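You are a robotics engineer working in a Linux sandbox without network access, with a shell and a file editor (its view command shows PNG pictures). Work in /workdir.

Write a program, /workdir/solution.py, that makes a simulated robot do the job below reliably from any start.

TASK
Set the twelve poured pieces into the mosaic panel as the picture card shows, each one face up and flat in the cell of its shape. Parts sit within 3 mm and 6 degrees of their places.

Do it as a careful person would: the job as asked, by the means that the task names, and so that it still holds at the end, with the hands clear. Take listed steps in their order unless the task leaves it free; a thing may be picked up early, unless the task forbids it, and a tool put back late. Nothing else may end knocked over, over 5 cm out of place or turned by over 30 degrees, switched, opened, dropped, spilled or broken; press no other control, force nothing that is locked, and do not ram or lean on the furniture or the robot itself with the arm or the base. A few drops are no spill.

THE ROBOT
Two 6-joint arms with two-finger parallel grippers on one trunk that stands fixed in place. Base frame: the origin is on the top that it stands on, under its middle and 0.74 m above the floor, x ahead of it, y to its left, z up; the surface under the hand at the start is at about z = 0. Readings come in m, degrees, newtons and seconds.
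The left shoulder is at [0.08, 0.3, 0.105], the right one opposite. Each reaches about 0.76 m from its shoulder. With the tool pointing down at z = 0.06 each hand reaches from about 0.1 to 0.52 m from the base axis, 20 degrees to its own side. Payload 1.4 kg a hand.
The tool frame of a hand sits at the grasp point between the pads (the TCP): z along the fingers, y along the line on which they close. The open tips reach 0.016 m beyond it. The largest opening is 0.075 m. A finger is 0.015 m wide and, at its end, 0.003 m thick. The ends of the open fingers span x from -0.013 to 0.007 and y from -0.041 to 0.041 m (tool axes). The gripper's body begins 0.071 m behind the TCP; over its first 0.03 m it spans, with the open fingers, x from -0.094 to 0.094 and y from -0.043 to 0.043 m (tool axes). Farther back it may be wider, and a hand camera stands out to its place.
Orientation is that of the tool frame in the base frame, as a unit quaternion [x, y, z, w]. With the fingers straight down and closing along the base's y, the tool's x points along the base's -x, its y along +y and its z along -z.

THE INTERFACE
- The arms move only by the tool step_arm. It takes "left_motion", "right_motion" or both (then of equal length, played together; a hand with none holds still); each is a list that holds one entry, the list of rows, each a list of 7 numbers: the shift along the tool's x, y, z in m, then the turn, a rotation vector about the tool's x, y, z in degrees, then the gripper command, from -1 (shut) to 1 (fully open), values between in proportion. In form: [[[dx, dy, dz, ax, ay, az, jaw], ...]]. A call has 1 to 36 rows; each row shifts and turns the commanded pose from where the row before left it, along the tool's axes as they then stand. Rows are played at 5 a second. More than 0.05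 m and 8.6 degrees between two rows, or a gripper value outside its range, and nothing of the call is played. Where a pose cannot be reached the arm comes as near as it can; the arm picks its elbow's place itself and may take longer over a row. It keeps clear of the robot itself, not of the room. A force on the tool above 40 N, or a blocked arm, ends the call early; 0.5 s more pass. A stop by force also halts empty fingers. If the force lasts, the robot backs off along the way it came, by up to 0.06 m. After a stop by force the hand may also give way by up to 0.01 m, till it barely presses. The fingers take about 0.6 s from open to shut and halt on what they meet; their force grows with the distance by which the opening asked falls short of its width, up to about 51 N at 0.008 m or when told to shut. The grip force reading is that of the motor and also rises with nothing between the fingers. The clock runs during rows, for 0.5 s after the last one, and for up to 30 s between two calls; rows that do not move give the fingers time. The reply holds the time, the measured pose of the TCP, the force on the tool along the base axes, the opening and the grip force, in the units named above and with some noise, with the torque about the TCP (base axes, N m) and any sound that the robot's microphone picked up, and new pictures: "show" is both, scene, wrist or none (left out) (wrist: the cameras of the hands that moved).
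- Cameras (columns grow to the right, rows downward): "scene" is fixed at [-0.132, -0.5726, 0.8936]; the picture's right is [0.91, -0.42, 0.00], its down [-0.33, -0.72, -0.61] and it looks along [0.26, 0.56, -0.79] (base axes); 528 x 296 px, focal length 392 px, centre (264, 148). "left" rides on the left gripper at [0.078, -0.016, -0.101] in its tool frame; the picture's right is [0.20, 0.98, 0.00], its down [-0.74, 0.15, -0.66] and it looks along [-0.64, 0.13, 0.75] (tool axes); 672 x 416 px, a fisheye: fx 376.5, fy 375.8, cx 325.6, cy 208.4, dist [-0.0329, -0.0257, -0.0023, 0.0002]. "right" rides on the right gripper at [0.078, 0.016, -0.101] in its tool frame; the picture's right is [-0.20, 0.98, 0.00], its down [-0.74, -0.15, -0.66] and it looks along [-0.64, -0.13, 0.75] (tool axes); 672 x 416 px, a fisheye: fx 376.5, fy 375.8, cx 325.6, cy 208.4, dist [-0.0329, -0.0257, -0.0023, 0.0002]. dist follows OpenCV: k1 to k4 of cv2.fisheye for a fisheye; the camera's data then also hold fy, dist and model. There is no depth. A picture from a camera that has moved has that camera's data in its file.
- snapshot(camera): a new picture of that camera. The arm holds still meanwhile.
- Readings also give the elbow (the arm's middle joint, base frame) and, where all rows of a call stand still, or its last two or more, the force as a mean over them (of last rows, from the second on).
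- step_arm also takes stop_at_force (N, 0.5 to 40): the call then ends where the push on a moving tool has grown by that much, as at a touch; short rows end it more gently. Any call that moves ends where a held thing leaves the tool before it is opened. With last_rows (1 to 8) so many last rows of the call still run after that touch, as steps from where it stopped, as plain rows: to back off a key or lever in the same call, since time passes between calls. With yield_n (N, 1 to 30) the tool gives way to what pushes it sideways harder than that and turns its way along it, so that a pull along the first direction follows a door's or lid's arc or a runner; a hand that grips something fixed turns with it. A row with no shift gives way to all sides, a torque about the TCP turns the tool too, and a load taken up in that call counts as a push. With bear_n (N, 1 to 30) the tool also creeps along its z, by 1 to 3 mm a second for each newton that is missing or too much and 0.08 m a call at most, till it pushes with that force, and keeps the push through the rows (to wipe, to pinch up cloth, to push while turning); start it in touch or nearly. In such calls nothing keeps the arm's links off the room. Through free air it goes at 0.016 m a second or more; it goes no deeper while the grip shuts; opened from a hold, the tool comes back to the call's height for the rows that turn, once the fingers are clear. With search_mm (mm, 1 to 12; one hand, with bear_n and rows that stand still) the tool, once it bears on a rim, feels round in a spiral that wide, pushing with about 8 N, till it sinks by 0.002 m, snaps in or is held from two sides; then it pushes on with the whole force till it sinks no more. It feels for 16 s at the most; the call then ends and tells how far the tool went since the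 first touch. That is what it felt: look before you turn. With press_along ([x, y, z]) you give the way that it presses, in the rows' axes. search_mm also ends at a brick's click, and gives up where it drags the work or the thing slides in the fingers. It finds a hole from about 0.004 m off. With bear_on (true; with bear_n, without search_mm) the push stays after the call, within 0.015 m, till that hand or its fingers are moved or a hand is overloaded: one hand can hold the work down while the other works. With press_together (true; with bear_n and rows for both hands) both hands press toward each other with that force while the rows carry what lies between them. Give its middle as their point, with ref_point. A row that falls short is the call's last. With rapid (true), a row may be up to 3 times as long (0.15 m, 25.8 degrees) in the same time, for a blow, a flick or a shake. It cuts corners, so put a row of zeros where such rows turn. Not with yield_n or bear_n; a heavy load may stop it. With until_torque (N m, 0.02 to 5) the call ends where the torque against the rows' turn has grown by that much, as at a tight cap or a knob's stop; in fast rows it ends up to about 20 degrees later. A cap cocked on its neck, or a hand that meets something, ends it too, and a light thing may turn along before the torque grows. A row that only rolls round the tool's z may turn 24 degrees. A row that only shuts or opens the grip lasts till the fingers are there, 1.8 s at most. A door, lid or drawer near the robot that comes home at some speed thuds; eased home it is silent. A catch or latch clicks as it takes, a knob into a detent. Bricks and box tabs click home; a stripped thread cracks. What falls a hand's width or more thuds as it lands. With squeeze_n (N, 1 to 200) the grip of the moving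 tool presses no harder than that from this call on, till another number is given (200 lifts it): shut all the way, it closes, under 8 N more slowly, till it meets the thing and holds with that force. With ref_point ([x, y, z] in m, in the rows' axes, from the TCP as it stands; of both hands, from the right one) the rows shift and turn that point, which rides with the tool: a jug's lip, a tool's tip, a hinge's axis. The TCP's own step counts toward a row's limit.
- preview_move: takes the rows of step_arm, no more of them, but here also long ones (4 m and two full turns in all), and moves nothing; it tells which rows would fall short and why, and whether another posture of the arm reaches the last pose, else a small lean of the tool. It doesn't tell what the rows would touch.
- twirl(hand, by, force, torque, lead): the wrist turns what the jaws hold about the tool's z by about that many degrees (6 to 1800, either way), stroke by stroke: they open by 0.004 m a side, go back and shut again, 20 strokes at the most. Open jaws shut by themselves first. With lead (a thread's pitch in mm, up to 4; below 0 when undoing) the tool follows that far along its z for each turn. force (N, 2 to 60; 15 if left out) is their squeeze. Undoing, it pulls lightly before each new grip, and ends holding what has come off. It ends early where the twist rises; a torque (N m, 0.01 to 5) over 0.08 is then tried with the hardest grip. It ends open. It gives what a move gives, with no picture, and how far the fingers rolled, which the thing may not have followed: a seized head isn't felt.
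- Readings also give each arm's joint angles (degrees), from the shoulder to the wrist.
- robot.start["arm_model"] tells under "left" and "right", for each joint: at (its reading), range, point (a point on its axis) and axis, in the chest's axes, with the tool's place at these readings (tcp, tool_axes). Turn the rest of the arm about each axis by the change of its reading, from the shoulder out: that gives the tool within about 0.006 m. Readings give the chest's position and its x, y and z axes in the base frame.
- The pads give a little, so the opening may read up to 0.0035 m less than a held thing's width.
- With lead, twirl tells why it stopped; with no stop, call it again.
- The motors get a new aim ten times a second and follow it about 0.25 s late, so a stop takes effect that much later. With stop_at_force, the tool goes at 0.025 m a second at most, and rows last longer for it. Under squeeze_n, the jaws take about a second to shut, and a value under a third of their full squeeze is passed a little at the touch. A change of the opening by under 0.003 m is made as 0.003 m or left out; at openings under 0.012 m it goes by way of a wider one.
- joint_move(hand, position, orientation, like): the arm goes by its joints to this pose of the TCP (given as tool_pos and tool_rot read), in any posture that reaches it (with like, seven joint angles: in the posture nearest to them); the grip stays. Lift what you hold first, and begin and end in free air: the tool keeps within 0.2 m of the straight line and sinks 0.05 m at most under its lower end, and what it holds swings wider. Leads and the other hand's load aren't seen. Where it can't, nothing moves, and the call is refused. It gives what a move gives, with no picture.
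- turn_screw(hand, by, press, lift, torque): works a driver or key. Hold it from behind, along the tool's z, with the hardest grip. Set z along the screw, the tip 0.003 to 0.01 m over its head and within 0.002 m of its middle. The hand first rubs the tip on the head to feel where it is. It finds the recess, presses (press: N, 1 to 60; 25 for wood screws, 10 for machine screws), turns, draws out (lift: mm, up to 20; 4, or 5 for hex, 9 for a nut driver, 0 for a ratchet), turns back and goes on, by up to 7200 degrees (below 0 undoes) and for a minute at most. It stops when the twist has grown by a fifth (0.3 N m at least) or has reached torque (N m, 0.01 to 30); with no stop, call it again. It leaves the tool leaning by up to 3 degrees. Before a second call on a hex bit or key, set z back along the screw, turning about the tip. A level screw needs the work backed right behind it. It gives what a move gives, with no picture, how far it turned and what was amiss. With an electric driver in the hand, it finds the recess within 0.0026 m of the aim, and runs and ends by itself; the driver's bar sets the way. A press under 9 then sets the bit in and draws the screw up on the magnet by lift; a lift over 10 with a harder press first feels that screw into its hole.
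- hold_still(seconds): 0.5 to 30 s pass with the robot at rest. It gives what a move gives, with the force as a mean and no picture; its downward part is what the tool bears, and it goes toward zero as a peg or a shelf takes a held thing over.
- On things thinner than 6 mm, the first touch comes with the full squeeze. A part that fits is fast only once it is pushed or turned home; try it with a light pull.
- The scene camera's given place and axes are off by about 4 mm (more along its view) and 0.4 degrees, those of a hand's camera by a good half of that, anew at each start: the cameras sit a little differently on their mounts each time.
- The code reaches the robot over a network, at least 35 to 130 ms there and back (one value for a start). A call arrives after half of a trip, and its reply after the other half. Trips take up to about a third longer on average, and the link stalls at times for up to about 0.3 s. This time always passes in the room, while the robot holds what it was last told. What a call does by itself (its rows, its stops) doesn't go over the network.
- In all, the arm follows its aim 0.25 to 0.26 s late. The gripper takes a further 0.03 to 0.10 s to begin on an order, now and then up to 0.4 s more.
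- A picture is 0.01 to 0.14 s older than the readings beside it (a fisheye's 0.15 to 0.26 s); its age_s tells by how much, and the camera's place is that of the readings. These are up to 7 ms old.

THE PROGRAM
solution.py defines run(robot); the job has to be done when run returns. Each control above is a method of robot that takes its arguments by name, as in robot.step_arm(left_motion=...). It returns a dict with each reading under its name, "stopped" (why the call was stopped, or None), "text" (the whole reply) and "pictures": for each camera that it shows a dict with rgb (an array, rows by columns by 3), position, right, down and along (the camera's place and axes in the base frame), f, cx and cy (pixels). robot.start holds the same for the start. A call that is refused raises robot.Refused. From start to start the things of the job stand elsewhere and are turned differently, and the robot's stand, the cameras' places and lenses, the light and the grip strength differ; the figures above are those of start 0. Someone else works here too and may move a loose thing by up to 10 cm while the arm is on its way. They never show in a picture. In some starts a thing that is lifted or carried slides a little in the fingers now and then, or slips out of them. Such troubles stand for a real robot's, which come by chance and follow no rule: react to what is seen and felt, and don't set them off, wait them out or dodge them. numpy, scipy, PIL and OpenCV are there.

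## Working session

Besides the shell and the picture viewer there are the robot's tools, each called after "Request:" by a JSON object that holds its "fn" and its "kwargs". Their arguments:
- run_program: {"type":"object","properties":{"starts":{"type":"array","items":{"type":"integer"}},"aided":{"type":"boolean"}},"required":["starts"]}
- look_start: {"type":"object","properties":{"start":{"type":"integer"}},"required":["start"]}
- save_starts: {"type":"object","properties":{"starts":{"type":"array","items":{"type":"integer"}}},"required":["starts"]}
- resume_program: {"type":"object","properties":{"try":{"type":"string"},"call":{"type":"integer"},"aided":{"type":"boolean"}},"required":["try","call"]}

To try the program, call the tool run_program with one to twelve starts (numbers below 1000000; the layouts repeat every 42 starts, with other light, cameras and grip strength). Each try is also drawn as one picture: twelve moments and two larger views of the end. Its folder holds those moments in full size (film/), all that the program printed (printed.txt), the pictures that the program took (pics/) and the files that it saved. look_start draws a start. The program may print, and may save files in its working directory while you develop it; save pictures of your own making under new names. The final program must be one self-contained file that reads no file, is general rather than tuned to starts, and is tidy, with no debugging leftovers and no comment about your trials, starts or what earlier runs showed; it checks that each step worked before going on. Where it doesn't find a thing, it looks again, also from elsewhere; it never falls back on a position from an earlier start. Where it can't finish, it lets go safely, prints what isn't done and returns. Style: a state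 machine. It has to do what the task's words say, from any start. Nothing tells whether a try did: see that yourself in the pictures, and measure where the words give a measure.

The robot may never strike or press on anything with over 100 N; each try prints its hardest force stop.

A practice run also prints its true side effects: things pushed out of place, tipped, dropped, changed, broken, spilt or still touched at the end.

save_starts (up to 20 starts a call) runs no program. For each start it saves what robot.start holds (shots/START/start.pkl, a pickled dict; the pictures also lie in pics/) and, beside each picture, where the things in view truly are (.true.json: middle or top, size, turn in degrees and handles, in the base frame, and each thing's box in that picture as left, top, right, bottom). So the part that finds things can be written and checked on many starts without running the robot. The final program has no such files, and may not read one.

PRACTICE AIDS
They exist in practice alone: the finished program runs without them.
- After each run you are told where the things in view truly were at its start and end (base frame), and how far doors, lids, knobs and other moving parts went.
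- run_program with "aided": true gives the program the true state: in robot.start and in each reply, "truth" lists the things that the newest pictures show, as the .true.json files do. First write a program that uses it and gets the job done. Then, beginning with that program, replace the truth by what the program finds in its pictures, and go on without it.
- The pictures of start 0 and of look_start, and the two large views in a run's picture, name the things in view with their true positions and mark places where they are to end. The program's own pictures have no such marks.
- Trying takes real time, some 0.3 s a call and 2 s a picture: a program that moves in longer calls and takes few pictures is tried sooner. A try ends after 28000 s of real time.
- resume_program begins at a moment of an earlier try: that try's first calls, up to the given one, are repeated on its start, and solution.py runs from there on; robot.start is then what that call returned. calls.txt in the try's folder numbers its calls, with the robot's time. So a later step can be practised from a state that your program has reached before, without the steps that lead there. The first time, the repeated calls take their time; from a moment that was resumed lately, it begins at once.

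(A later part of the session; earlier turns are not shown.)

```bash
cd /workdir && cat src/c_vision.py src/d_arm.py
```

```text
# ---------------------------------------------------------------- pictures

OPPONENTS = np.array([[0.71, -0.71, 0], [0.41, 0.41, -0.82], [0.35, 0.35, 0.35]], np.float32)
VIVID, DARK, GOLD, LIT = range(4)


def sample(image, uv):
    """An image's values at any array of pixel positions."""
    flat = uv.reshape(-1, 2).astype(np.float32)
    grid = np.pad(flat, ((0, 512 - len(flat) % 512), (0, 0))).reshape(-1, 512, 2)
    values = cv2.remap(image, grid, None, cv2.INTER_LINEAR, borderMode=cv2.BORDER_REPLICATE)
    return values.reshape(-1, *image.shape[2:])[:len(flat)].reshape(uv.shape[:-1] + image.shape[2:])


def ramp(value, low, high):
    return np.clip((value - low) / (high - low), 0, 1)


def doubt_of(sideways, height, tilt, yaw):
    """The covariance of a pose from standard deviations in mm and degrees."""
    return np.diag(np.square([sideways * MM, sideways * MM, height * MM, tilt * DEG, tilt * DEG, yaw * DEG]))


class View:
    """An arm's newest picture and the cues drawn from its colours; points are in the tool's frame."""

    def __init__(self, arm):
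        picture = arm.picture
        self.arm, self.side, self.joints, self.opening = arm, arm.side, arm.joints, arm.opening
        self.hand = hand_solids(arm.opening)
        self.focal = np.array([picture["f"], picture["fy"]])
        self.centre = np.array([picture["cx"], picture["cy"]])
        self.lens = [*picture["dist"][::-1], 1]
        rgb = cv2.GaussianBlur(np.asarray(picture["rgb"], np.float32), (0, 0), 0.6)
        self.size = np.array(rgb.shape[1::-1])
        self.colour = rgb @ OPPONENTS.T
        red, green, blue = cv2.split(np.log(rgb + 10))
        warm, yellow = red - green, (red + green) / 2 - blue
        vivid = ramp(np.hypot(warm - 0.12, yellow - yellow.clip(-0.1, 0.42)), 0.13, 0.42)
        gold = ramp(yellow - np.abs(warm - 0.2).clip(0.2) + 0.2, 0.25, 0.8)
        bright = np.maximum(np.maximum(red, green), blue)
        self.cues = cv2.merge([vivid, -1.5 * bright, gold, vivid + 0.8 * bright])
        bare = ((vivid < 0.1) & (yellow > 0.18) & (bright > np.percentile(bright, 40)))
        usual = np.median(bright[bare]) if bare.any() else np.median(bright)
        white = ramp(-np.hypot(warm, yellow), -0.22, -0.12) * ramp(bright - usual, -0.3, 0.05)
        self.tones = (255 * cv2.merge([vivid, ramp(usual - bright, 0.3, 0.55), white])).astype(np.uint8)

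    def eye(self, frame=np.eye(4)):
        return (inverse(frame) @ self.arm.camera)[:3, 3]

    def pixels(self, points):
        points = moved(inverse(self.arm.camera), points)
        radius = np.hypot(points[..., 0], points[..., 1]) + 1e-12
        angle = np.arctan2(radius, points[..., 2])
        bent = np.where(angle < 1.2, angle * np.polyval(self.lens, angle ** 2), 10)
        return points[..., :2] * (bent / radius)[..., None] * self.focal + self.centre

    def frames(self, uv, border=4):
        return ((uv > border) & (uv < self.size - 1 - border)).all(-1) & (
            length((uv - self.centre) / self.focal) < 0.92)

    def shows(self, points, bodies=()):
        """Which points are in the picture, hidden neither by the hand nor by (solid, pose) bodies."""
        shown = self.frames(self.pixels(points))
        for solid in self.hand:
            shown[shown] = ~solid.hides(self.eye(), points[shown], 1.5 * MM)
        for solid, frame in bodies:
            shown[shown] = ~solid.hides(self.eye(frame), moved(inverse(frame), points[shown]), 0.4 * MM)
        return shown

    def hues(self, points):
        """The hue at points as a vector, as long as the colour is vivid."""
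        uv = self.pixels(points)
        return unit(sample(self.colour, uv)[..., :2]) * sample(self.tones, uv)[..., :1] / 255

    def tones_at(self, points):
        """How vivid, how dark and how white points look, each from 0 to 1."""
        return np.moveaxis(sample(self.tones, self.pixels(points)), -1, 0) / np.float32(255)

    def edges_near(self, uv, normals, cue, reach):
        """Offsets and strengths of the three best edges along each normal, the cue falling."""
        side = int(np.clip(reach, 4, 8))
        steps = np.arange(-2 * reach - side, 2 * reach + side + 1) / 2
        across = np.c_[normals[:, 1], -normals[:, 0]][:, None]
        line = uv[:, None] + normals[:, None] * steps[:, None]
        lines = np.stack([line - 1.2 * across, line, line + 1.2 * across])
        colour = sample(self.colour, lines).mean(0)
        sums = sample(self.cues, lines).mean(0)[np.arange(len(uv)), :, cue].cumsum(1)
        at = np.arange(side, len(steps) - side)
        fall = (sums[:, at - 1] - sums[:, at - side] - sums[:, at + side] + sums[:, at + 1]) / (side - 1)
        before, here, after = (length(colour[:, at + k + 2] - colour[:, at + k - 2]) for k in (-1, 0, 1))
        strength = (here > before) * (here >= after) * ramp(here, 3, 15) * (1 + here / 200)
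        strength *= (0.35 if reach <= 2 else 0.03) + ramp(fall, 0.03, 0.4)
        offsets = steps[at] + 0.25 * (after - before) / np.maximum(2 * here - before - after, 1e-6)
        best = np.argsort(-strength, axis=1)[:, :3]
        return np.take_along_axis(offsets, best, 1).clip(-reach, reach), np.take_along_axis(strength, best, 1)


class Fit:
    """A body's pose, got by drawing its outline onto the picture's edges.

    outline(pose) gives the visible edge points with their directions, and the cue of each.
    The guess is trusted as far as its covariance, doubt, says. Edges are sought within the
    given reaches in pixels, one round each. support is the share of points that found one.
    """

    def __init__(self, view, outline, guess, doubt, reaches, start=None):
        self.pose, self.support, self.count = guess if start is None else start, 0.0, 0
        self.information = np.zeros((6, 6))
        prior = np.linalg.inv(doubt)
        for reach in reaches:
            edges, cue = outline(self.pose)
            points, along, self.count = edges[:, 0], edges[:, 1], len(edges)
            if self.count < 12:
                self.support = 0.0
                return
            uv, *beside = view.pixels(moved(self.pose, points + np.eye(4, 3, -1)[:, None] * 1e-5))
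            slopes = (np.stack(beside, 1) - uv[:, None]) / 1e-5
            tangents = unit((slopes * along[..., None]).sum(1))
            normals = np.c_[-tangents[:, 1], tangents[:, 0]]
            rates = (slopes * normals[:, None]).sum(2)
            jacobian = np.c_[rates, np.cross(points, rates)]
            offsets, strengths = view.edges_near(uv, normals, cue, reach)
            pull = prior @ step_between(guess, self.pose)
            step = np.zeros(6)
            for width in np.geomspace(reach / 2, max(0.5, reach / 6), 7):
                weights = strengths * np.exp(-0.5 * ((offsets - (jacobian @ step)[:, None]) / width) ** 2)
                weights /= weights.sum(1, keepdims=True) + 0.15
                noise = (2.5 * width) ** 2
                self.information = jacobian.T @ (jacobian * weights.sum(1)[:, None]) / noise
                step = np.linalg.solve(self.information + prior, jacobian.T @ (weights * offsets).sum(1) / noise - pull)
            self.pose = nudged(self.pose, step)
            agrees = (strengths * (np.abs(offsets - (jacobian @ step)[:, None]) < 1.2)).max(1) > 0.3
            self.support = agrees.mean()
            self.agrees, self.points = agrees, points  #D

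    def merit(self):
        """The support, marked down where little of the body was in sight."""
        return self.support * min(1, self.count / 40)

# ---------------------------------------------------------------- the arms

SIDES = {"left": 1, "right": -1}
DOWN = np.diag([-1.0, 1.0, -1.0])
LOWEST = np.array([-148, -88, 2, -88, 2, -118]) * DEG
HIGHEST = np.array([173, 118, 175, 88, 178, 118]) * DEG
UPPER_ARM, FOREARM, WRIST = 0.264, np.array([0.245, 0, 0.06]), 0.074
WRIST_TO_TOOL = np.array([0.044, 0, 0.1663])
SHOULDER_OFFSET = 0.02
CRANK = np.arctan2(FOREARM[2], FOREARM[0])


def arm_base(side):
    return np.array([0.06, 0.3 * side, 0.105])


def skeleton(side, q):
    """Shoulder, elbow and both wrist joints, and the tool's pose, at six joint angles."""
    r = about_z(-side * q[0])
    shoulder = arm_base(side) + r[:, 0] * SHOULDER_OFFSET
    r = r @ about_y(q[1])
    elbow = shoulder + r[:, 2] * UPPER_ARM
    r = r @ about_y(q[2] - np.pi / 2)
    bend = elbow + r @ FOREARM
    r = r @ about_y(q[3] - np.pi / 2)
    wrist = bend - r[:, 2] * WRIST
    r = r @ about_x(side * (q[4] - np.pi / 2)) @ about_z(side * q[5]) @ DOWN
    return np.array([shoulder, elbow, bend, wrist]), pose(r, wrist + r @ WRIST_TO_TOOL)


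def tool_at(side, q):
    return skeleton(side, q)[1]


def joints_for(side, tool):
    """The joint angles for a tool pose; beyond its reach the arm is taken as stretched."""
    wrist = tool[:3, 3] - tool[:3, :3] @ WRIST_TO_TOOL - arm_base(side)
    bearing = np.arctan2(wrist[1], wrist[0])
    r = about_z(-bearing) @ tool[:3, :3] @ DOWN
    pitch, roll = np.arctan2(r[0, 2], r[2, 2]), -np.arcsin(min(1, max(-1, r[1, 2])))
    out = np.hypot(wrist[0], wrist[1]) - SHOULDER_OFFSET + WRIST * np.sin(pitch)
    up = wrist[2] + WRIST * np.cos(pitch)
    fore = length(FOREARM)
    elbow = np.arccos(min(1, max(-1, (out ** 2 + up ** 2 - UPPER_ARM ** 2 - fore ** 2) / (2 * UPPER_ARM * fore))))
    lift = np.arctan2(out, up) - np.arctan2(fore * np.sin(elbow), UPPER_ARM + fore * np.cos(elbow))
    return np.array([-side * bearing, lift, elbow + CRANK, pitch + np.pi - lift - elbow - CRANK,
                     np.pi / 2 + side * roll, side * np.arctan2(r[1, 0], r[1, 1])])


def slack(q):
    """How far the joints are from their ends, and the elbow from being nearly straight."""
    return min((q - LOWEST).min(), (HIGHEST - q).min(), (q[2] - CRANK - 15 * DEG) / 2)



class Interrupted(Exception):
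    """A move ended early: on a force, at the edge of the reach, or because the load was lost."""


class Arm:
    """Drives one soft arm to readings of its joints: rows are queued, then played together."""

    FRICTION = np.array([0.15, 0.33, 0.22, 0.27, 0.3, 0.27]) * DEG

    def __init__(self, robot, hand):
        self.robot, self.hand, self.side = robot, hand, SIDES[hand]
        self.sag = np.zeros(6)
        self.rows = []
        self.gap = OPEN
        self.read(robot.start)
        self.aim = self.tool
        axes = np.array([self.picture[name] for name in ("right", "down", "along")]).T
        self.camera = inverse(self.tool) @ pose(turn(turn_vector(axes)), self.picture["position"])

    def read(self, reply):
        self.tool = pose(Rotation.from_quat(reply[self.hand + "_tool_rot"]).as_matrix(), reply[self.hand + "_tool_pos"])
        self.joints = self.goal = joints_for(self.side, self.tool)
        self.opening = reply[self.hand + "_opening"]
        self.picture = reply.get("pictures", {}).get(self.hand)

    def jump(self, joints):
        """Goes through free air by the joints, after which the commanded pose is known exactly."""
        aim = tool_at(self.side, joints + self.sag)
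        self.read(self.robot.joint_move(
            hand=self.hand, position=aim[:3, 3].tolist(), like=np.insert(joints / DEG, 2, 0).tolist(),
            orientation=Rotation.from_matrix(aim[:3, :3]).as_quat().tolist()))
        self.aim = aim

    def row(self, start, end):
        step = step_between(start, end)
        return [*step[:3].tolist(), *(step[3:] / DEG).tolist(), 2 * min(float(self.gap), OPEN) / OPEN - 1]

    def can_follow(self, postures):
        """Whether the robot would take the arm through these postures, 36 at the most."""
        aims = [self.aim] + [tool_at(self.side, joints) for joints in postures]
        reply = self.robot.preview_move(**{self.hand + "_motion": [list(map(self.row, aims, aims[1:]))]})
        note("preview", reply["text"])  #D
        return "would fall short" not in reply["text"]

    def head_for(self, joints, stride=0.045, rows=1):
        """Queues a straight move, aimed beyond the goal by what friction will hold back."""
        heading = np.clip((joints - self.goal) / (0.1 * DEG), -1, 1)
        step = step_between(self.aim, tool_at(self.side, joints + self.sag + self.FRICTION * heading))
        count = max(rows, int(length(step[:3]) / stride) + 1, int(length(step[3:]) / (8.4 * DEG)) + 1)
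        aims = [nudged(self.aim, step * k / count) for k in range(count + 1)]
        self.rows += map(self.row, aims, aims[1:])
        self.aim, self.goal = aims[-1], joints

    def wait(self, rows):
        self.rows += [self.row(self.aim, self.aim)] * rows

    def play(self, look=True, free=True):
        """Plays the queued rows and lets the arm settle. In free air it learns how it sags."""
        self.wait(2)
        rows, self.rows, goal = self.rows, [], self.goal
        while rows:
            part, rows = rows[:36], rows[36:]
            reply = self.robot.step_arm(**{self.hand + "_motion": [part]}, show="wrist" if look and not rows else "none")
            note("move", self.hand, self.joints, goal, joints_for(self.side, self.aim), self.sag.copy(), free)  #D
            self.read(reply)
            if reply["stopped"] or "out of reach" in reply["text"]:
                self.aim = self.tool
                raise Interrupted(reply["stopped"] or "out of reach")
        if np.abs(goal - self.joints).max() > 6 * DEG:
            self.aim = self.tool
            raise Interrupted("the arm is far from its goal")
        if free:
            self.sag += 0.6 * (goal - self.joints)
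```

```bash
cd /workdir && cat src/e_belief.py src/e_spot.py src/f_world.py
```

```text
# ---------------------------------------------------------------- where things are

PANEL = len(SHAPES)


class Belief:
    """A Kalman filter over the places of the things and the errors of the arms' readings.

    An arm has six joint offsets, a fixed error of its tool's pose, and a passing one that
    fades as it moves. A thing has x, y and yaw.
    """

    JOINT_DOUBT = np.array([1, 1, 1.5, 2, 1.5, 2.5]) * DEG
    FIXED_DOUBT = np.array([3 * MM, 3 * MM, 2 * MM, DEG, DEG, DEG])
    PASSING_DOUBT = np.array([2 * MM, 2 * MM, 1.2 * MM, 0.7 * DEG, 0.7 * DEG, 0.7 * DEG])
    FIT_DOUBT = np.array([0.1 * MM, 0.1 * MM, 0.15 * MM, 0.1 * DEG, 0.1 * DEG, 0.1 * DEG])

    def __init__(self):
        doubt = np.r_[np.tile(np.r_[self.JOINT_DOUBT, self.FIXED_DOUBT, self.PASSING_DOUBT], 2), np.ones(3 * PANEL + 3)]
        self.mean, self.covariance = np.zeros(len(doubt)), np.diag(doubt ** 2)
        self.last = {side: np.zeros(6) for side in SIDES.values()}
        self.known = set()

    @staticmethod
    def arm_slots(side):
        return np.arange(18) + (0 if side > 0 else 18)

    @staticmethod
    def thing_slots(thing):
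        return np.arange(3) + 36 + 3 * thing

    def place(self, thing):
        return lying(*self.mean[self.thing_slots(thing)])

    def enter(self, thing, place, doubt=0.03):
        """Takes a thing to lie at a place, whatever was known of it."""
        slots = self.thing_slots(thing)
        self.mean[slots] = place[0, 3], place[1, 3], yaw_of(place)
        self.covariance[slots] = self.covariance[:, slots] = 0
        self.covariance[slots, slots] = np.array([doubt, doubt, 15 * doubt]) ** 2
        self.known.add(thing)

    def loosen(self, thing, by):
        slots = self.thing_slots(thing)
        self.covariance[slots, slots] += np.array([by, by, 10 * by]) ** 2

    def fading(self, side, joints):
        return np.exp(-length(joints - self.last[side]) / (100 * DEG))

    def arm_at(self, side, joints):
        slots, keep = self.arm_slots(side)[12:], self.fading(side, joints) * 0.97
        self.mean[slots] *= keep
        self.covariance[slots] *= keep
        self.covariance[:, slots] *= keep
        self.covariance[slots, slots] += (1 - keep ** 2) * self.PASSING_DOUBT ** 2
        self.last[side] = joints

    def tool(self, side, joints):
        """The true pose of a tool at a reading of its joints."""
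        errors = self.mean[self.arm_slots(side)]
        return nudged(tool_at(side, joints + errors[:6]), errors[6:12] + errors[12:] * self.fading(side, joints))

    def joints(self, side, tool):
        """The reading at which a tool truly has a pose."""
        errors = self.mean[self.arm_slots(side)]
        passing = errors[12:] * self.fading(side, joints_for(side, tool) - errors[:6])
        return joints_for(side, tool @ inverse(nudged(np.eye(4), errors[6:12] + passing))) - errors[:6]

    def expect(self, side, thing):
        """A thing's pose in the tool's frame, the state's slots it depends on, and its slopes."""
        def seen(x):
            return inverse(nudged(tool_at(side, self.last[side] + x[:6]), x[6:12] + x[12:18])) @ lying(*x[18:])
        slots = np.r_[self.arm_slots(side), self.thing_slots(thing)]
        state = self.mean[slots]
        here = seen(state)
        changes = np.array([inverse(here) @ seen(state + d) for d in np.eye(21) * 1e-5]) / 1e-5
        return here, slots, np.c_[changes[:, :3, 3], changes[:, 2, 1], changes[:, 0, 2], changes[:, 1, 0]].T

    def doubt(self, side, thing):
        """The covariance of a thing's expected pose, along its own axes."""
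        _, slots, slopes = self.expect(side, thing)
        return slopes @ self.covariance[np.ix_(slots, slots)] @ slopes.T

    def update(self, side, thing, seen, information):
        """Takes in a thing's pose in the tool's frame; a big surprise means that it was moved."""
        noise = np.linalg.inv(information + np.eye(6)) + np.diag(self.FIT_DOUBT ** 2)
        for _ in range(2):
            here, slots, slopes = self.expect(side, thing)
            surprise = step_between(here, seen)
            shared = self.covariance[:, slots] @ slopes.T
            weight = np.linalg.inv(slopes @ shared[slots] + noise)
            note("update", side, thing, surprise, surprise @ weight @ surprise)  #D
            if surprise @ weight @ surprise < 50:
                self.mean += shared @ weight @ surprise
                self.covariance -= shared @ weight @ shared.T
                self.covariance = (self.covariance + self.covariance.T) / 2
                return True
            self.enter(thing, self.tool(side, self.last[side]) @ seen)
        return False


# ---------------------------------------------------------------- spotting things in a picture

GRID = 4 * MM
TABLE = lattice(np.arange(-0.06, 0.8, GRID), np.arange(-0.75, 0.9, GRID))
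PATCH = lattice(*[np.arange(-12, 13) * GRID] * 2)
YAWS = np.arange(36) * 10 * DEG


def paint(hues):
    """A hue and its threefold angle, so that a product tells near hues from the same."""
    angle, strength = np.arctan2(hues[..., 1:], hues[..., :1]), length(hues)[..., None]
    return np.concatenate([hues, strength * np.cos(3 * angle), strength * np.sin(3 * angle)], -1)


def piece_template(shape, yaw):
    points = PATCH @ about_z(yaw)[:2, :2]
    beyond = shape.outline.outside(points)
    inside = ramp(-beyond, -GRID / 2, GRID / 2)
    template = np.dstack([inside - 0.7 * (1 - inside) * (beyond < 9 * MM),
                          0.5 * inside[..., None] * paint(shape.hues(points))])
    return template.ravel() / (template[..., 0].clip(0).sum() - template[..., 0].clip(max=0).sum() + inside.sum())


PIECE_TEMPLATES = np.array([piece_template(shape, yaw) for shape in SHAPES for yaw in YAWS], np.float32)


def peaks(image, width, least):
    """Rows and columns of the local maxima, highest first."""
    found = np.argwhere((image == cv2.dilate(image, np.ones((width, width), np.uint8))) & (image > least))
    kept = []
    for at in found[np.argsort(-image[tuple(found.T)])]:
        if all(length(at - other) > width / 2 for other in kept):
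            kept.append(at)
    return kept


def piece_guesses(view, to_tool, bodies, height=0.0):
    """For each vivid patch at a height, the likeliest pieces with their places."""
    top, foot = (moved(to_tool, at_height(TABLE, height + z)) for z in (THICKNESS, 2 * MM))
    shown = view.shows(top, bodies)
    vivid = np.minimum(view.tones_at(top)[0], view.tones_at(foot)[0]) * shown
    layers = np.dstack([2 * vivid - shown, paint(unit(view.hues(top)) * vivid[..., None])]).astype(np.float32)
    layers = np.pad(layers, ((15, 15), (15, 15), (0, 0)))
    steps = np.array(list(itertools.product(range(-3, 4), repeat=2)))
    for row, column in peaks(cv2.GaussianBlur(vivid, (0, 0), 3), 11, 0.45):
        patches = np.array([layers[r:r + 25, c:c + 25].ravel() for r, c in steps + (row + 3, column + 3)])
        scores = (patches @ PIECE_TEMPLATES.T).reshape(len(steps), len(SHAPES), len(YAWS))
        best = scores.max(0)
        best *= (best >= np.roll(best, 1, 1)) & (best >= np.roll(best, -1, 1))
        order = [np.unravel_index(k, best.shape) for k in np.argsort(-best, axis=None)[:4]]
        yield [(piece, lying(*(TABLE[row, column] + GRID * steps[scores[:, piece, k].argmax()]), YAWS[k], height))
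               for piece, k in order if best[piece, k] > 0.4]


def likeness(view, piece, frame, bodies=()):
    """How well the colours on a piece's face at a pose agree with its part of the picture."""
    points = at_height(PATCH[SHAPES[piece].outline.outside(PATCH) < -2 * MM], THICKNESS)
    shown = view.shows(moved(frame, points), bodies)
    seen = paint(view.hues(moved(frame, points[shown])))
    return (seen * paint(SHAPES[piece].hues(points[shown]))).sum() / (length(seen).sum() * 2 ** 0.5 + 0.15 * len(points))


def panel_guesses(view, to_tool):
    """(score, place) of the two patches most like the panel, empty or filled."""
    table = TABLE[::2, ::2]
    points = moved(to_tool, at_height(table, FLOOR))
    vivid, dark, _ = view.tones_at(points)
    covered = ((2 * np.maximum(vivid, dark) - 1) * view.shows(points)).astype(np.float32)
    scores = []
    for yaw in YAWS[:18]:
        beyond = BOARD.outside(lattice(*[np.arange(-21, 22) * 2 * GRID] * 2) @ about_z(yaw)[:2, :2])
        template = np.where(beyond < 0, 1, -1.5 * (beyond < 0.024)).astype(np.float32)
        scores.append(cv2.filter2D(covered, -1, template / np.abs(template).sum(), borderType=cv2.BORDER_CONSTANT))
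    best, turned = np.max(scores, 0), np.argmax(scores, 0)
    return [(best[row, column], lying(*table[row, column], YAWS[turned[row, column]]))
            for row, column in peaks(best, 15, 0.2)[:2]]


def find_card(looks):
    """The card's frame from (view, base to tool) pairs: where its picture fits best, or None."""
    points = lattice(np.linspace(-0.105, 0.105, 15), np.linspace(-0.08, 0.08, 9)).reshape(-1, 2)
    points = np.concatenate([points[RIB_FIELD.outside(points) < -3 * MM], RIB_FIELD.inset(3 * MM).rim(0.03),
                             RIB_FIELD.inset(-6 * MM).rim(0.03)])
    inside = RIB_FIELD.outside(points) < 0
    wanted, face = hue_at(points), moved(CARD_PICTURE, at_height(points * CARD_SCALE, 0))

    def score(places):
        spots = np.array([moved(lying(*place), face) for place in places])
        total = np.zeros(len(places))
        for view, to_tool in looks:
            seen = moved(to_tool, spots)
            vivid, dark, _ = view.tones_at(seen)
            agree = np.where(inside, (view.hues(seen) * wanted).sum(-1) - 0.5 * vivid - 0.2, 0.5 * (dark - vivid))
            total += (agree * view.shows(seen)).sum(1)
        return total

    places = np.array(list(itertools.product(np.arange(0.35, 0.8, 0.04), np.arange(-0.5, 0.6, 0.05),
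                                             np.arange(-120, -59, 30) * DEG)))
    for step in (0.02, 0.01, 0.01, 0.005, 0.005, 0.0025):
        best = places[score(places).argmax()]
        places = best + np.array(list(itertools.product((-1, 0, 1), repeat=3))) * (step, step, 8 * step)
    scores = score(places)
    note("card", scores.max())  #D
    return lying(*places[scores.argmax()]) if scores.max() > 8 else None


def find_bottles(looks):
    """Where bottles stand: a white label between two bands of one vivid colour."""
    table = TABLE[::2, ::2]
    total, count = np.zeros(table.shape[:2], np.float32), np.zeros(table.shape[:2], np.float32)
    for view, to_tool in looks:
        out = view.eye(to_tool)[:2] - table
        front = table + unit(out) * BOTTLE_RADIUS
        across = unit(out)[..., ::-1] * (0.014, -0.014)
        low, label, high = (np.array([moved(to_tool, at_height(front + side * across, z)) for side in (-1, 0, 1) for z in heights])
                            for heights in ((0.008, 0.028), (0.05, 0.08), (0.1, 0.12)))
        bands = (view.hues(low).mean(0) * view.hues(high).mean(0)).sum(-1).clip(0)
        vivid, _, white = view.tones_at(label).mean(1)
        shown = view.shows(low[2]) & view.shows(high[2])
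        total += shown * bands * np.minimum(1 - vivid, 3 * white)
        count += shown
    score = total / (count + 0.3)
    note("bottles", [(table[tuple(at)], score[tuple(at)], count[tuple(at)]) for at in peaks(score, 9, 0.1)])  #D
    return [table[row, column] for row, column in peaks(score, 9, 0.3)]


def find_clutter(looks):
    """The squares of the table that no view shows free of white, dark or vivid things."""
    free = np.zeros(TABLE.shape[:2], bool)
    for view, to_tool in looks:
        low, high = (moved(to_tool, at_height(TABLE, z)) for z in (0.012, 0.035))
        vivid, dark, _ = view.tones_at(low)
        free |= view.shows(low) & view.shows(high) & (np.maximum(np.maximum(vivid, dark), view.tones_at(high)[2]) < 0.6)
    return ~free


# ---------------------------------------------------------------- following the things by sight

def piece_outline(view, piece, bodies=()):
    def outline(frame):
        edges = contour(SHAPES[piece].solid.edges, view.eye(frame))
        edges = edges[view.shows(moved(frame, edges[:, 0]), bodies)]
        return edges, np.full(len(edges), VIVID)
    return outline


def lid_outline(view, piece, bodies):
    """The outline of a piece's face, which is all that shows of it among its neighbours."""
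    def outline(frame):
        edges = contour(SHAPES[piece].lid.edges, view.eye(frame))
        edges = edges[view.shows(moved(frame, edges[:, 0]), bodies)]
        return edges, np.full(len(edges), LIT)
    return outline


def panel_outline(view, on_panel, seated, bodies):
    """The outlines of the ribs, the board and the faces of the seated pieces."""
    def outline(frame):
        eye = view.eye(frame)
        board = contour(BOARD_SOLID.edges, eye)
        parts = [(contour(RIB_EDGES, eye), GOLD), (board[~RIB_FIELD_SOLID.hides(eye, board[:, 0])], DARK)]
        for piece in seated:
            lid = contour(SHAPES[piece].lid.edges, view.eye(frame @ on_panel[piece])) @ on_panel[piece][:3, :3].T
            parts.append((lid + (on_panel[piece][:3, 3], (0, 0, 0)), LIT))
        edges = np.concatenate([part for part, _ in parts])
        cue = np.concatenate([np.full(len(part), kind) for part, kind in parts])
        pieces = [(SHAPES[piece].core if piece in seated else SHAPES[piece].solid, frame @ place)
                  for piece, place in on_panel.items()]
        shown = view.shows(moved(frame, edges[:, 0]), [*bodies, *pieces])
        return edges[shown], cue[shown]
    return outline


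def finger_outline(view):
    edges = finger_contour(view.opening)

    def outline(frame):
        shown = view.frames(view.pixels(moved(frame, edges[:, 0])))
        return edges[shown], np.full(shown.sum(), DARK)
    return outline


def best_fit(view, outline, guess, doubt, enough=0.8):
    """Fits an outline from ever farther starts round a guess, till one fit is good enough."""
    gap = length(view.eye(guess)) / 18
    span = min(3, int(2 * np.sqrt(doubt[0, 0] + doubt[1, 1]) / gap))
    best = None
    for x, y in sorted(itertools.product(range(-span, span + 1), repeat=2), key=lambda start: np.hypot(*start)):
        fit = Fit(view, outline, guess, doubt, (14, 9, 5, 3, 2), guess @ shift(x * gap, y * gap))
        if best is None or fit.merit() > best.merit():
            best = fit
        if best.merit() > enough:
            break
    return best


def calibrate(views):
    """Corrects the place of a camera on its hand by the open fingers in its views."""
    fits = [Fit(view, finger_outline(view), np.eye(4), doubt_of(2.5, 3, 0.25, 0.25), (14, 9, 5, 3, 2)) for view in views]
    best = max(fits, key=Fit.merit)
    if best.support > 0.75:
        views[0].arm.camera = inverse(best.pose) @ views[0].arm.camera
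    note("camera", views[0].arm.hand, views[0].arm.camera, [fit.support for fit in fits], best.pose[:3, 3])  #D
    return best.support > 0.75


class World:
    """What the cameras have made out: the panel, the pieces on and off it, and what is in the way."""

    def __init__(self):
        self.belief = Belief()
        self.on_panel = {}
        self.held, self.in_hand = None, np.eye(4)
        self.card, self.bottles = None, []
        self.free_room = np.ones(TABLE.shape[:2], np.float32)

    def loose(self):
        """The pieces that lie on the table."""
        return sorted(self.belief.known - {PANEL})

    def seated(self):
        return [piece for piece, place in self.on_panel.items() if SHAPES[piece].is_seated(place)]

    def missing(self):
        return set(range(PANEL + 1)) - self.belief.known - set(self.on_panel) - {self.held}

    def forget(self, thing):
        self.belief.known.discard(thing)
        self.on_panel.pop(thing, None)
        if self.held == thing:
            self.held = None

    def place(self, thing):
        if thing in self.on_panel:
            return self.belief.place(PANEL) @ self.on_panel[thing]
        return self.belief.place(thing)

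    def tool(self, posture):
        """The true pose of the tool of an arm, or of a view."""
        return self.belief.tool(posture.side, posture.joints)

    def bodies(self, view, pieces):
        """Those of some pieces that can hide something in a view, and the held one, as it sees them."""
        to_tool = inverse(self.tool(view))
        bodies = [(SHAPES[piece].solid, to_tool @ self.place(piece)) for piece in pieces]
        bodies = [(solid, frame) for solid, frame in bodies if view.frames(view.pixels(frame[:3, 3]), -80)]
        return bodies + ([(SHAPES[self.held].solid, self.in_hand)] if self.held is not None else [])

    def outline(self, view, thing):
        if thing == PANEL:
            return panel_outline(view, self.on_panel, self.seated(), self.bodies(view, self.loose()))
        bodies = self.bodies(view, set(self.loose()) - {thing} | set(self.on_panel))
        if PANEL in self.belief.known:
            bodies.append((BOARD_SOLID, inverse(self.tool(view)) @ self.place(PANEL)))
        return piece_outline(view, thing, bodies)

    def track(self, view, thing):
        """Looks for a thing where it is expected: True if it is there, None if it is out of sight."""
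        outline, guess = self.outline(view, thing), self.belief.expect(view.side, thing)[0]
        if len(outline(guess)[0]) < (100 if thing == PANEL else 50) or view.eye(guess)[2] < 0.35 * length(view.eye(guess)):
            return None
        fit = best_fit(view, outline, guess, 4 * self.belief.doubt(view.side, thing))
        note("fit", view, thing, fit)  #D
        return fit.merit() > 0.62 and self.belief.update(view.side, thing, fit.pose, fit.information)

    def track_held(self, view, doubts):
        """Finds the held piece in the fingers, allowing it to have slid by one doubt after another."""
        fits = []
        for doubt in doubts:
            fits.append(best_fit(view, piece_outline(view, self.held), self.in_hand, doubt))
            if fits[-1].support > 0.75:
                break
        best = max(fits, key=lambda fit: fit.support + 0.12 * (fit is fits[0]))
        note("fit", view, "held", best)  #D
        if best.support > 0.6:
            self.in_hand = best.pose
        return best.support > 0.45

    def confirm(self, view, piece):
        """Whether a piece shows flat in its cell; None if too little of its place is in sight."""
        panel = self.belief.expect(view.side, PANEL)[0]
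        outline = lid_outline(view, piece, self.bodies(view, set(self.on_panel) - {piece}))
        seat = panel @ SHAPES[piece].seat
        if len(outline(seat)[0]) < 0.5 * length(SHAPES[piece].outline.ends - SHAPES[piece].outline.corners).sum() / (2.9 * MM):
            return None
        fit = Fit(view, outline, seat, doubt_of(0.5, 0.15, 0.2, 0.8), (4, 3, 2))
        note("fit", view, ("seat", piece), fit)  #D
        if fit.support > 0.72 and likeness(view, piece, fit.pose) > 0.35:
            self.on_panel[piece] = levelled(inverse(panel) @ fit.pose, FLOOR)
            return True
        return False

    def locate_on_panel(self, view, piece):
        """Finds a piece that lies on the panel near where it was last known, however it is cocked."""
        panel = self.belief.expect(view.side, PANEL)[0]
        outline = lid_outline(view, piece, self.bodies(view, set(self.on_panel) - {piece}))
        last = panel @ levelled(self.on_panel[piece], FLOOR)
        fits = [best_fit(view, outline, last @ shift(z=rise * MM), doubt_of(5, 4, 6, 6), 0.85) for rise in (3, 7, 15)]
        best = max(fits, key=Fit.merit)
        note("fit", view, ("askew", piece), best)  #D
        found = best.merit() > 0.62 and likeness(view, piece, best.pose) > 0.5
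        if found:
            self.on_panel[piece] = inverse(panel) @ best.pose
        return found

    def find_panel(self, views):
        guesses = [(score, view, place) for view in views for score, place in panel_guesses(view, inverse(self.tool(view)))]
        for _, view, place in sorted(guesses, key=lambda guess: -guess[0])[:8]:
            outline = self.outline(view, PANEL)
            fit = max((best_fit(view, outline, inverse(self.tool(view)) @ place @ lying(0, 0, flip), doubt_of(9, 6, 3, 6))
                       for flip in (0, np.pi)), key=Fit.merit)
            note("fit", view, "find panel", fit)  #D
            if fit.support > 0.72 and fit.count > 200:
                self.belief.enter(PANEL, self.tool(view) @ fit.pose, 0.006)
                return True
        return False

    def find_pieces(self, views):
        """Spots the pieces on the table, and takes up those that are new or have been moved."""
        sightings = []
        for view in views:
            to_tool = inverse(self.tool(view))
            bodies = self.bodies(view, self.on_panel)
            bodies += [(CARD, to_tool @ self.card)] if self.card is not None else []
            for piece, place in itertools.chain(*piece_guesses(view, to_tool, bodies)):
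                if piece not in self.on_panel and piece != self.held:
                    fit = Fit(view, piece_outline(view, piece, bodies), to_tool @ place, doubt_of(6, 6, 3, 8), (12, 8, 5, 3, 2))
                    quality = fit.support * likeness(view, piece, fit.pose, bodies) * ramp(fit.count, -150, 100)
                    if quality > 0.68:
                        note("fit", view, ("spot", piece), fit)  #D
                        sightings.append((quality - 0.2 * length(view.eye(fit.pose)), piece, self.tool(view) @ fit.pose))
        taken = {}
        for _, piece, place in sorted(sightings, key=lambda sighting: -sighting[0]):
            if piece not in taken and all(length((place - other)[:2, 3]) > 0.035 for other in taken.values()):
                taken[piece] = place
                change = step_between(self.place(piece), place)
                if piece not in self.belief.known or length(change[:2]) > 0.012 or abs(change[5]) > 10 * DEG:
                    self.belief.enter(piece, place, 0.006)

    def take_in(self, views):
        """Brings everything up to date that some views show."""
        def track_all(things):
            found = set()
            for view in views:
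                self.belief.arm_at(view.side, view.joints)
                found |= {thing for thing in things if self.track(view, thing)}
            return found

        if not track_all(self.belief.known & {PANEL}) and self.find_panel(views):
            track_all([PANEL])
        self.find_pieces(views)
        return track_all(sorted(self.belief.known, reverse=True))

    def find_obstacles(self, views):
        looks = [(view, inverse(self.tool(view))) for view in views]
        self.card, self.bottles = find_card(looks), find_bottles(looks)
        clutter = find_clutter(looks)
        for thing in self.belief.known:
            outline = BOARD if thing == PANEL else SHAPES[thing].outline
            clutter &= outline.outside(moved(inverse(self.place(thing)), at_height(TABLE, 0))) > 0.022
        clutter = cv2.morphologyEx(clutter.astype(np.uint8), cv2.MORPH_OPEN, np.ones((3, 3), np.uint8))
        self.free_room = cv2.distanceTransform(1 - clutter, cv2.DIST_L2, 3) * np.float32(GRID)
        note("obstacles", self.card, self.bottles, clutter)  #D

    def clutter_room(self, points):
        """How far points of the table are from low things that are no part of the job."""
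        cells = np.round((points[..., :2] - TABLE[0, 0]) / GRID).astype(int).clip(0, np.array(TABLE.shape[:2]) - 1)
        return self.free_room[cells[..., 0], cells[..., 1]]
```

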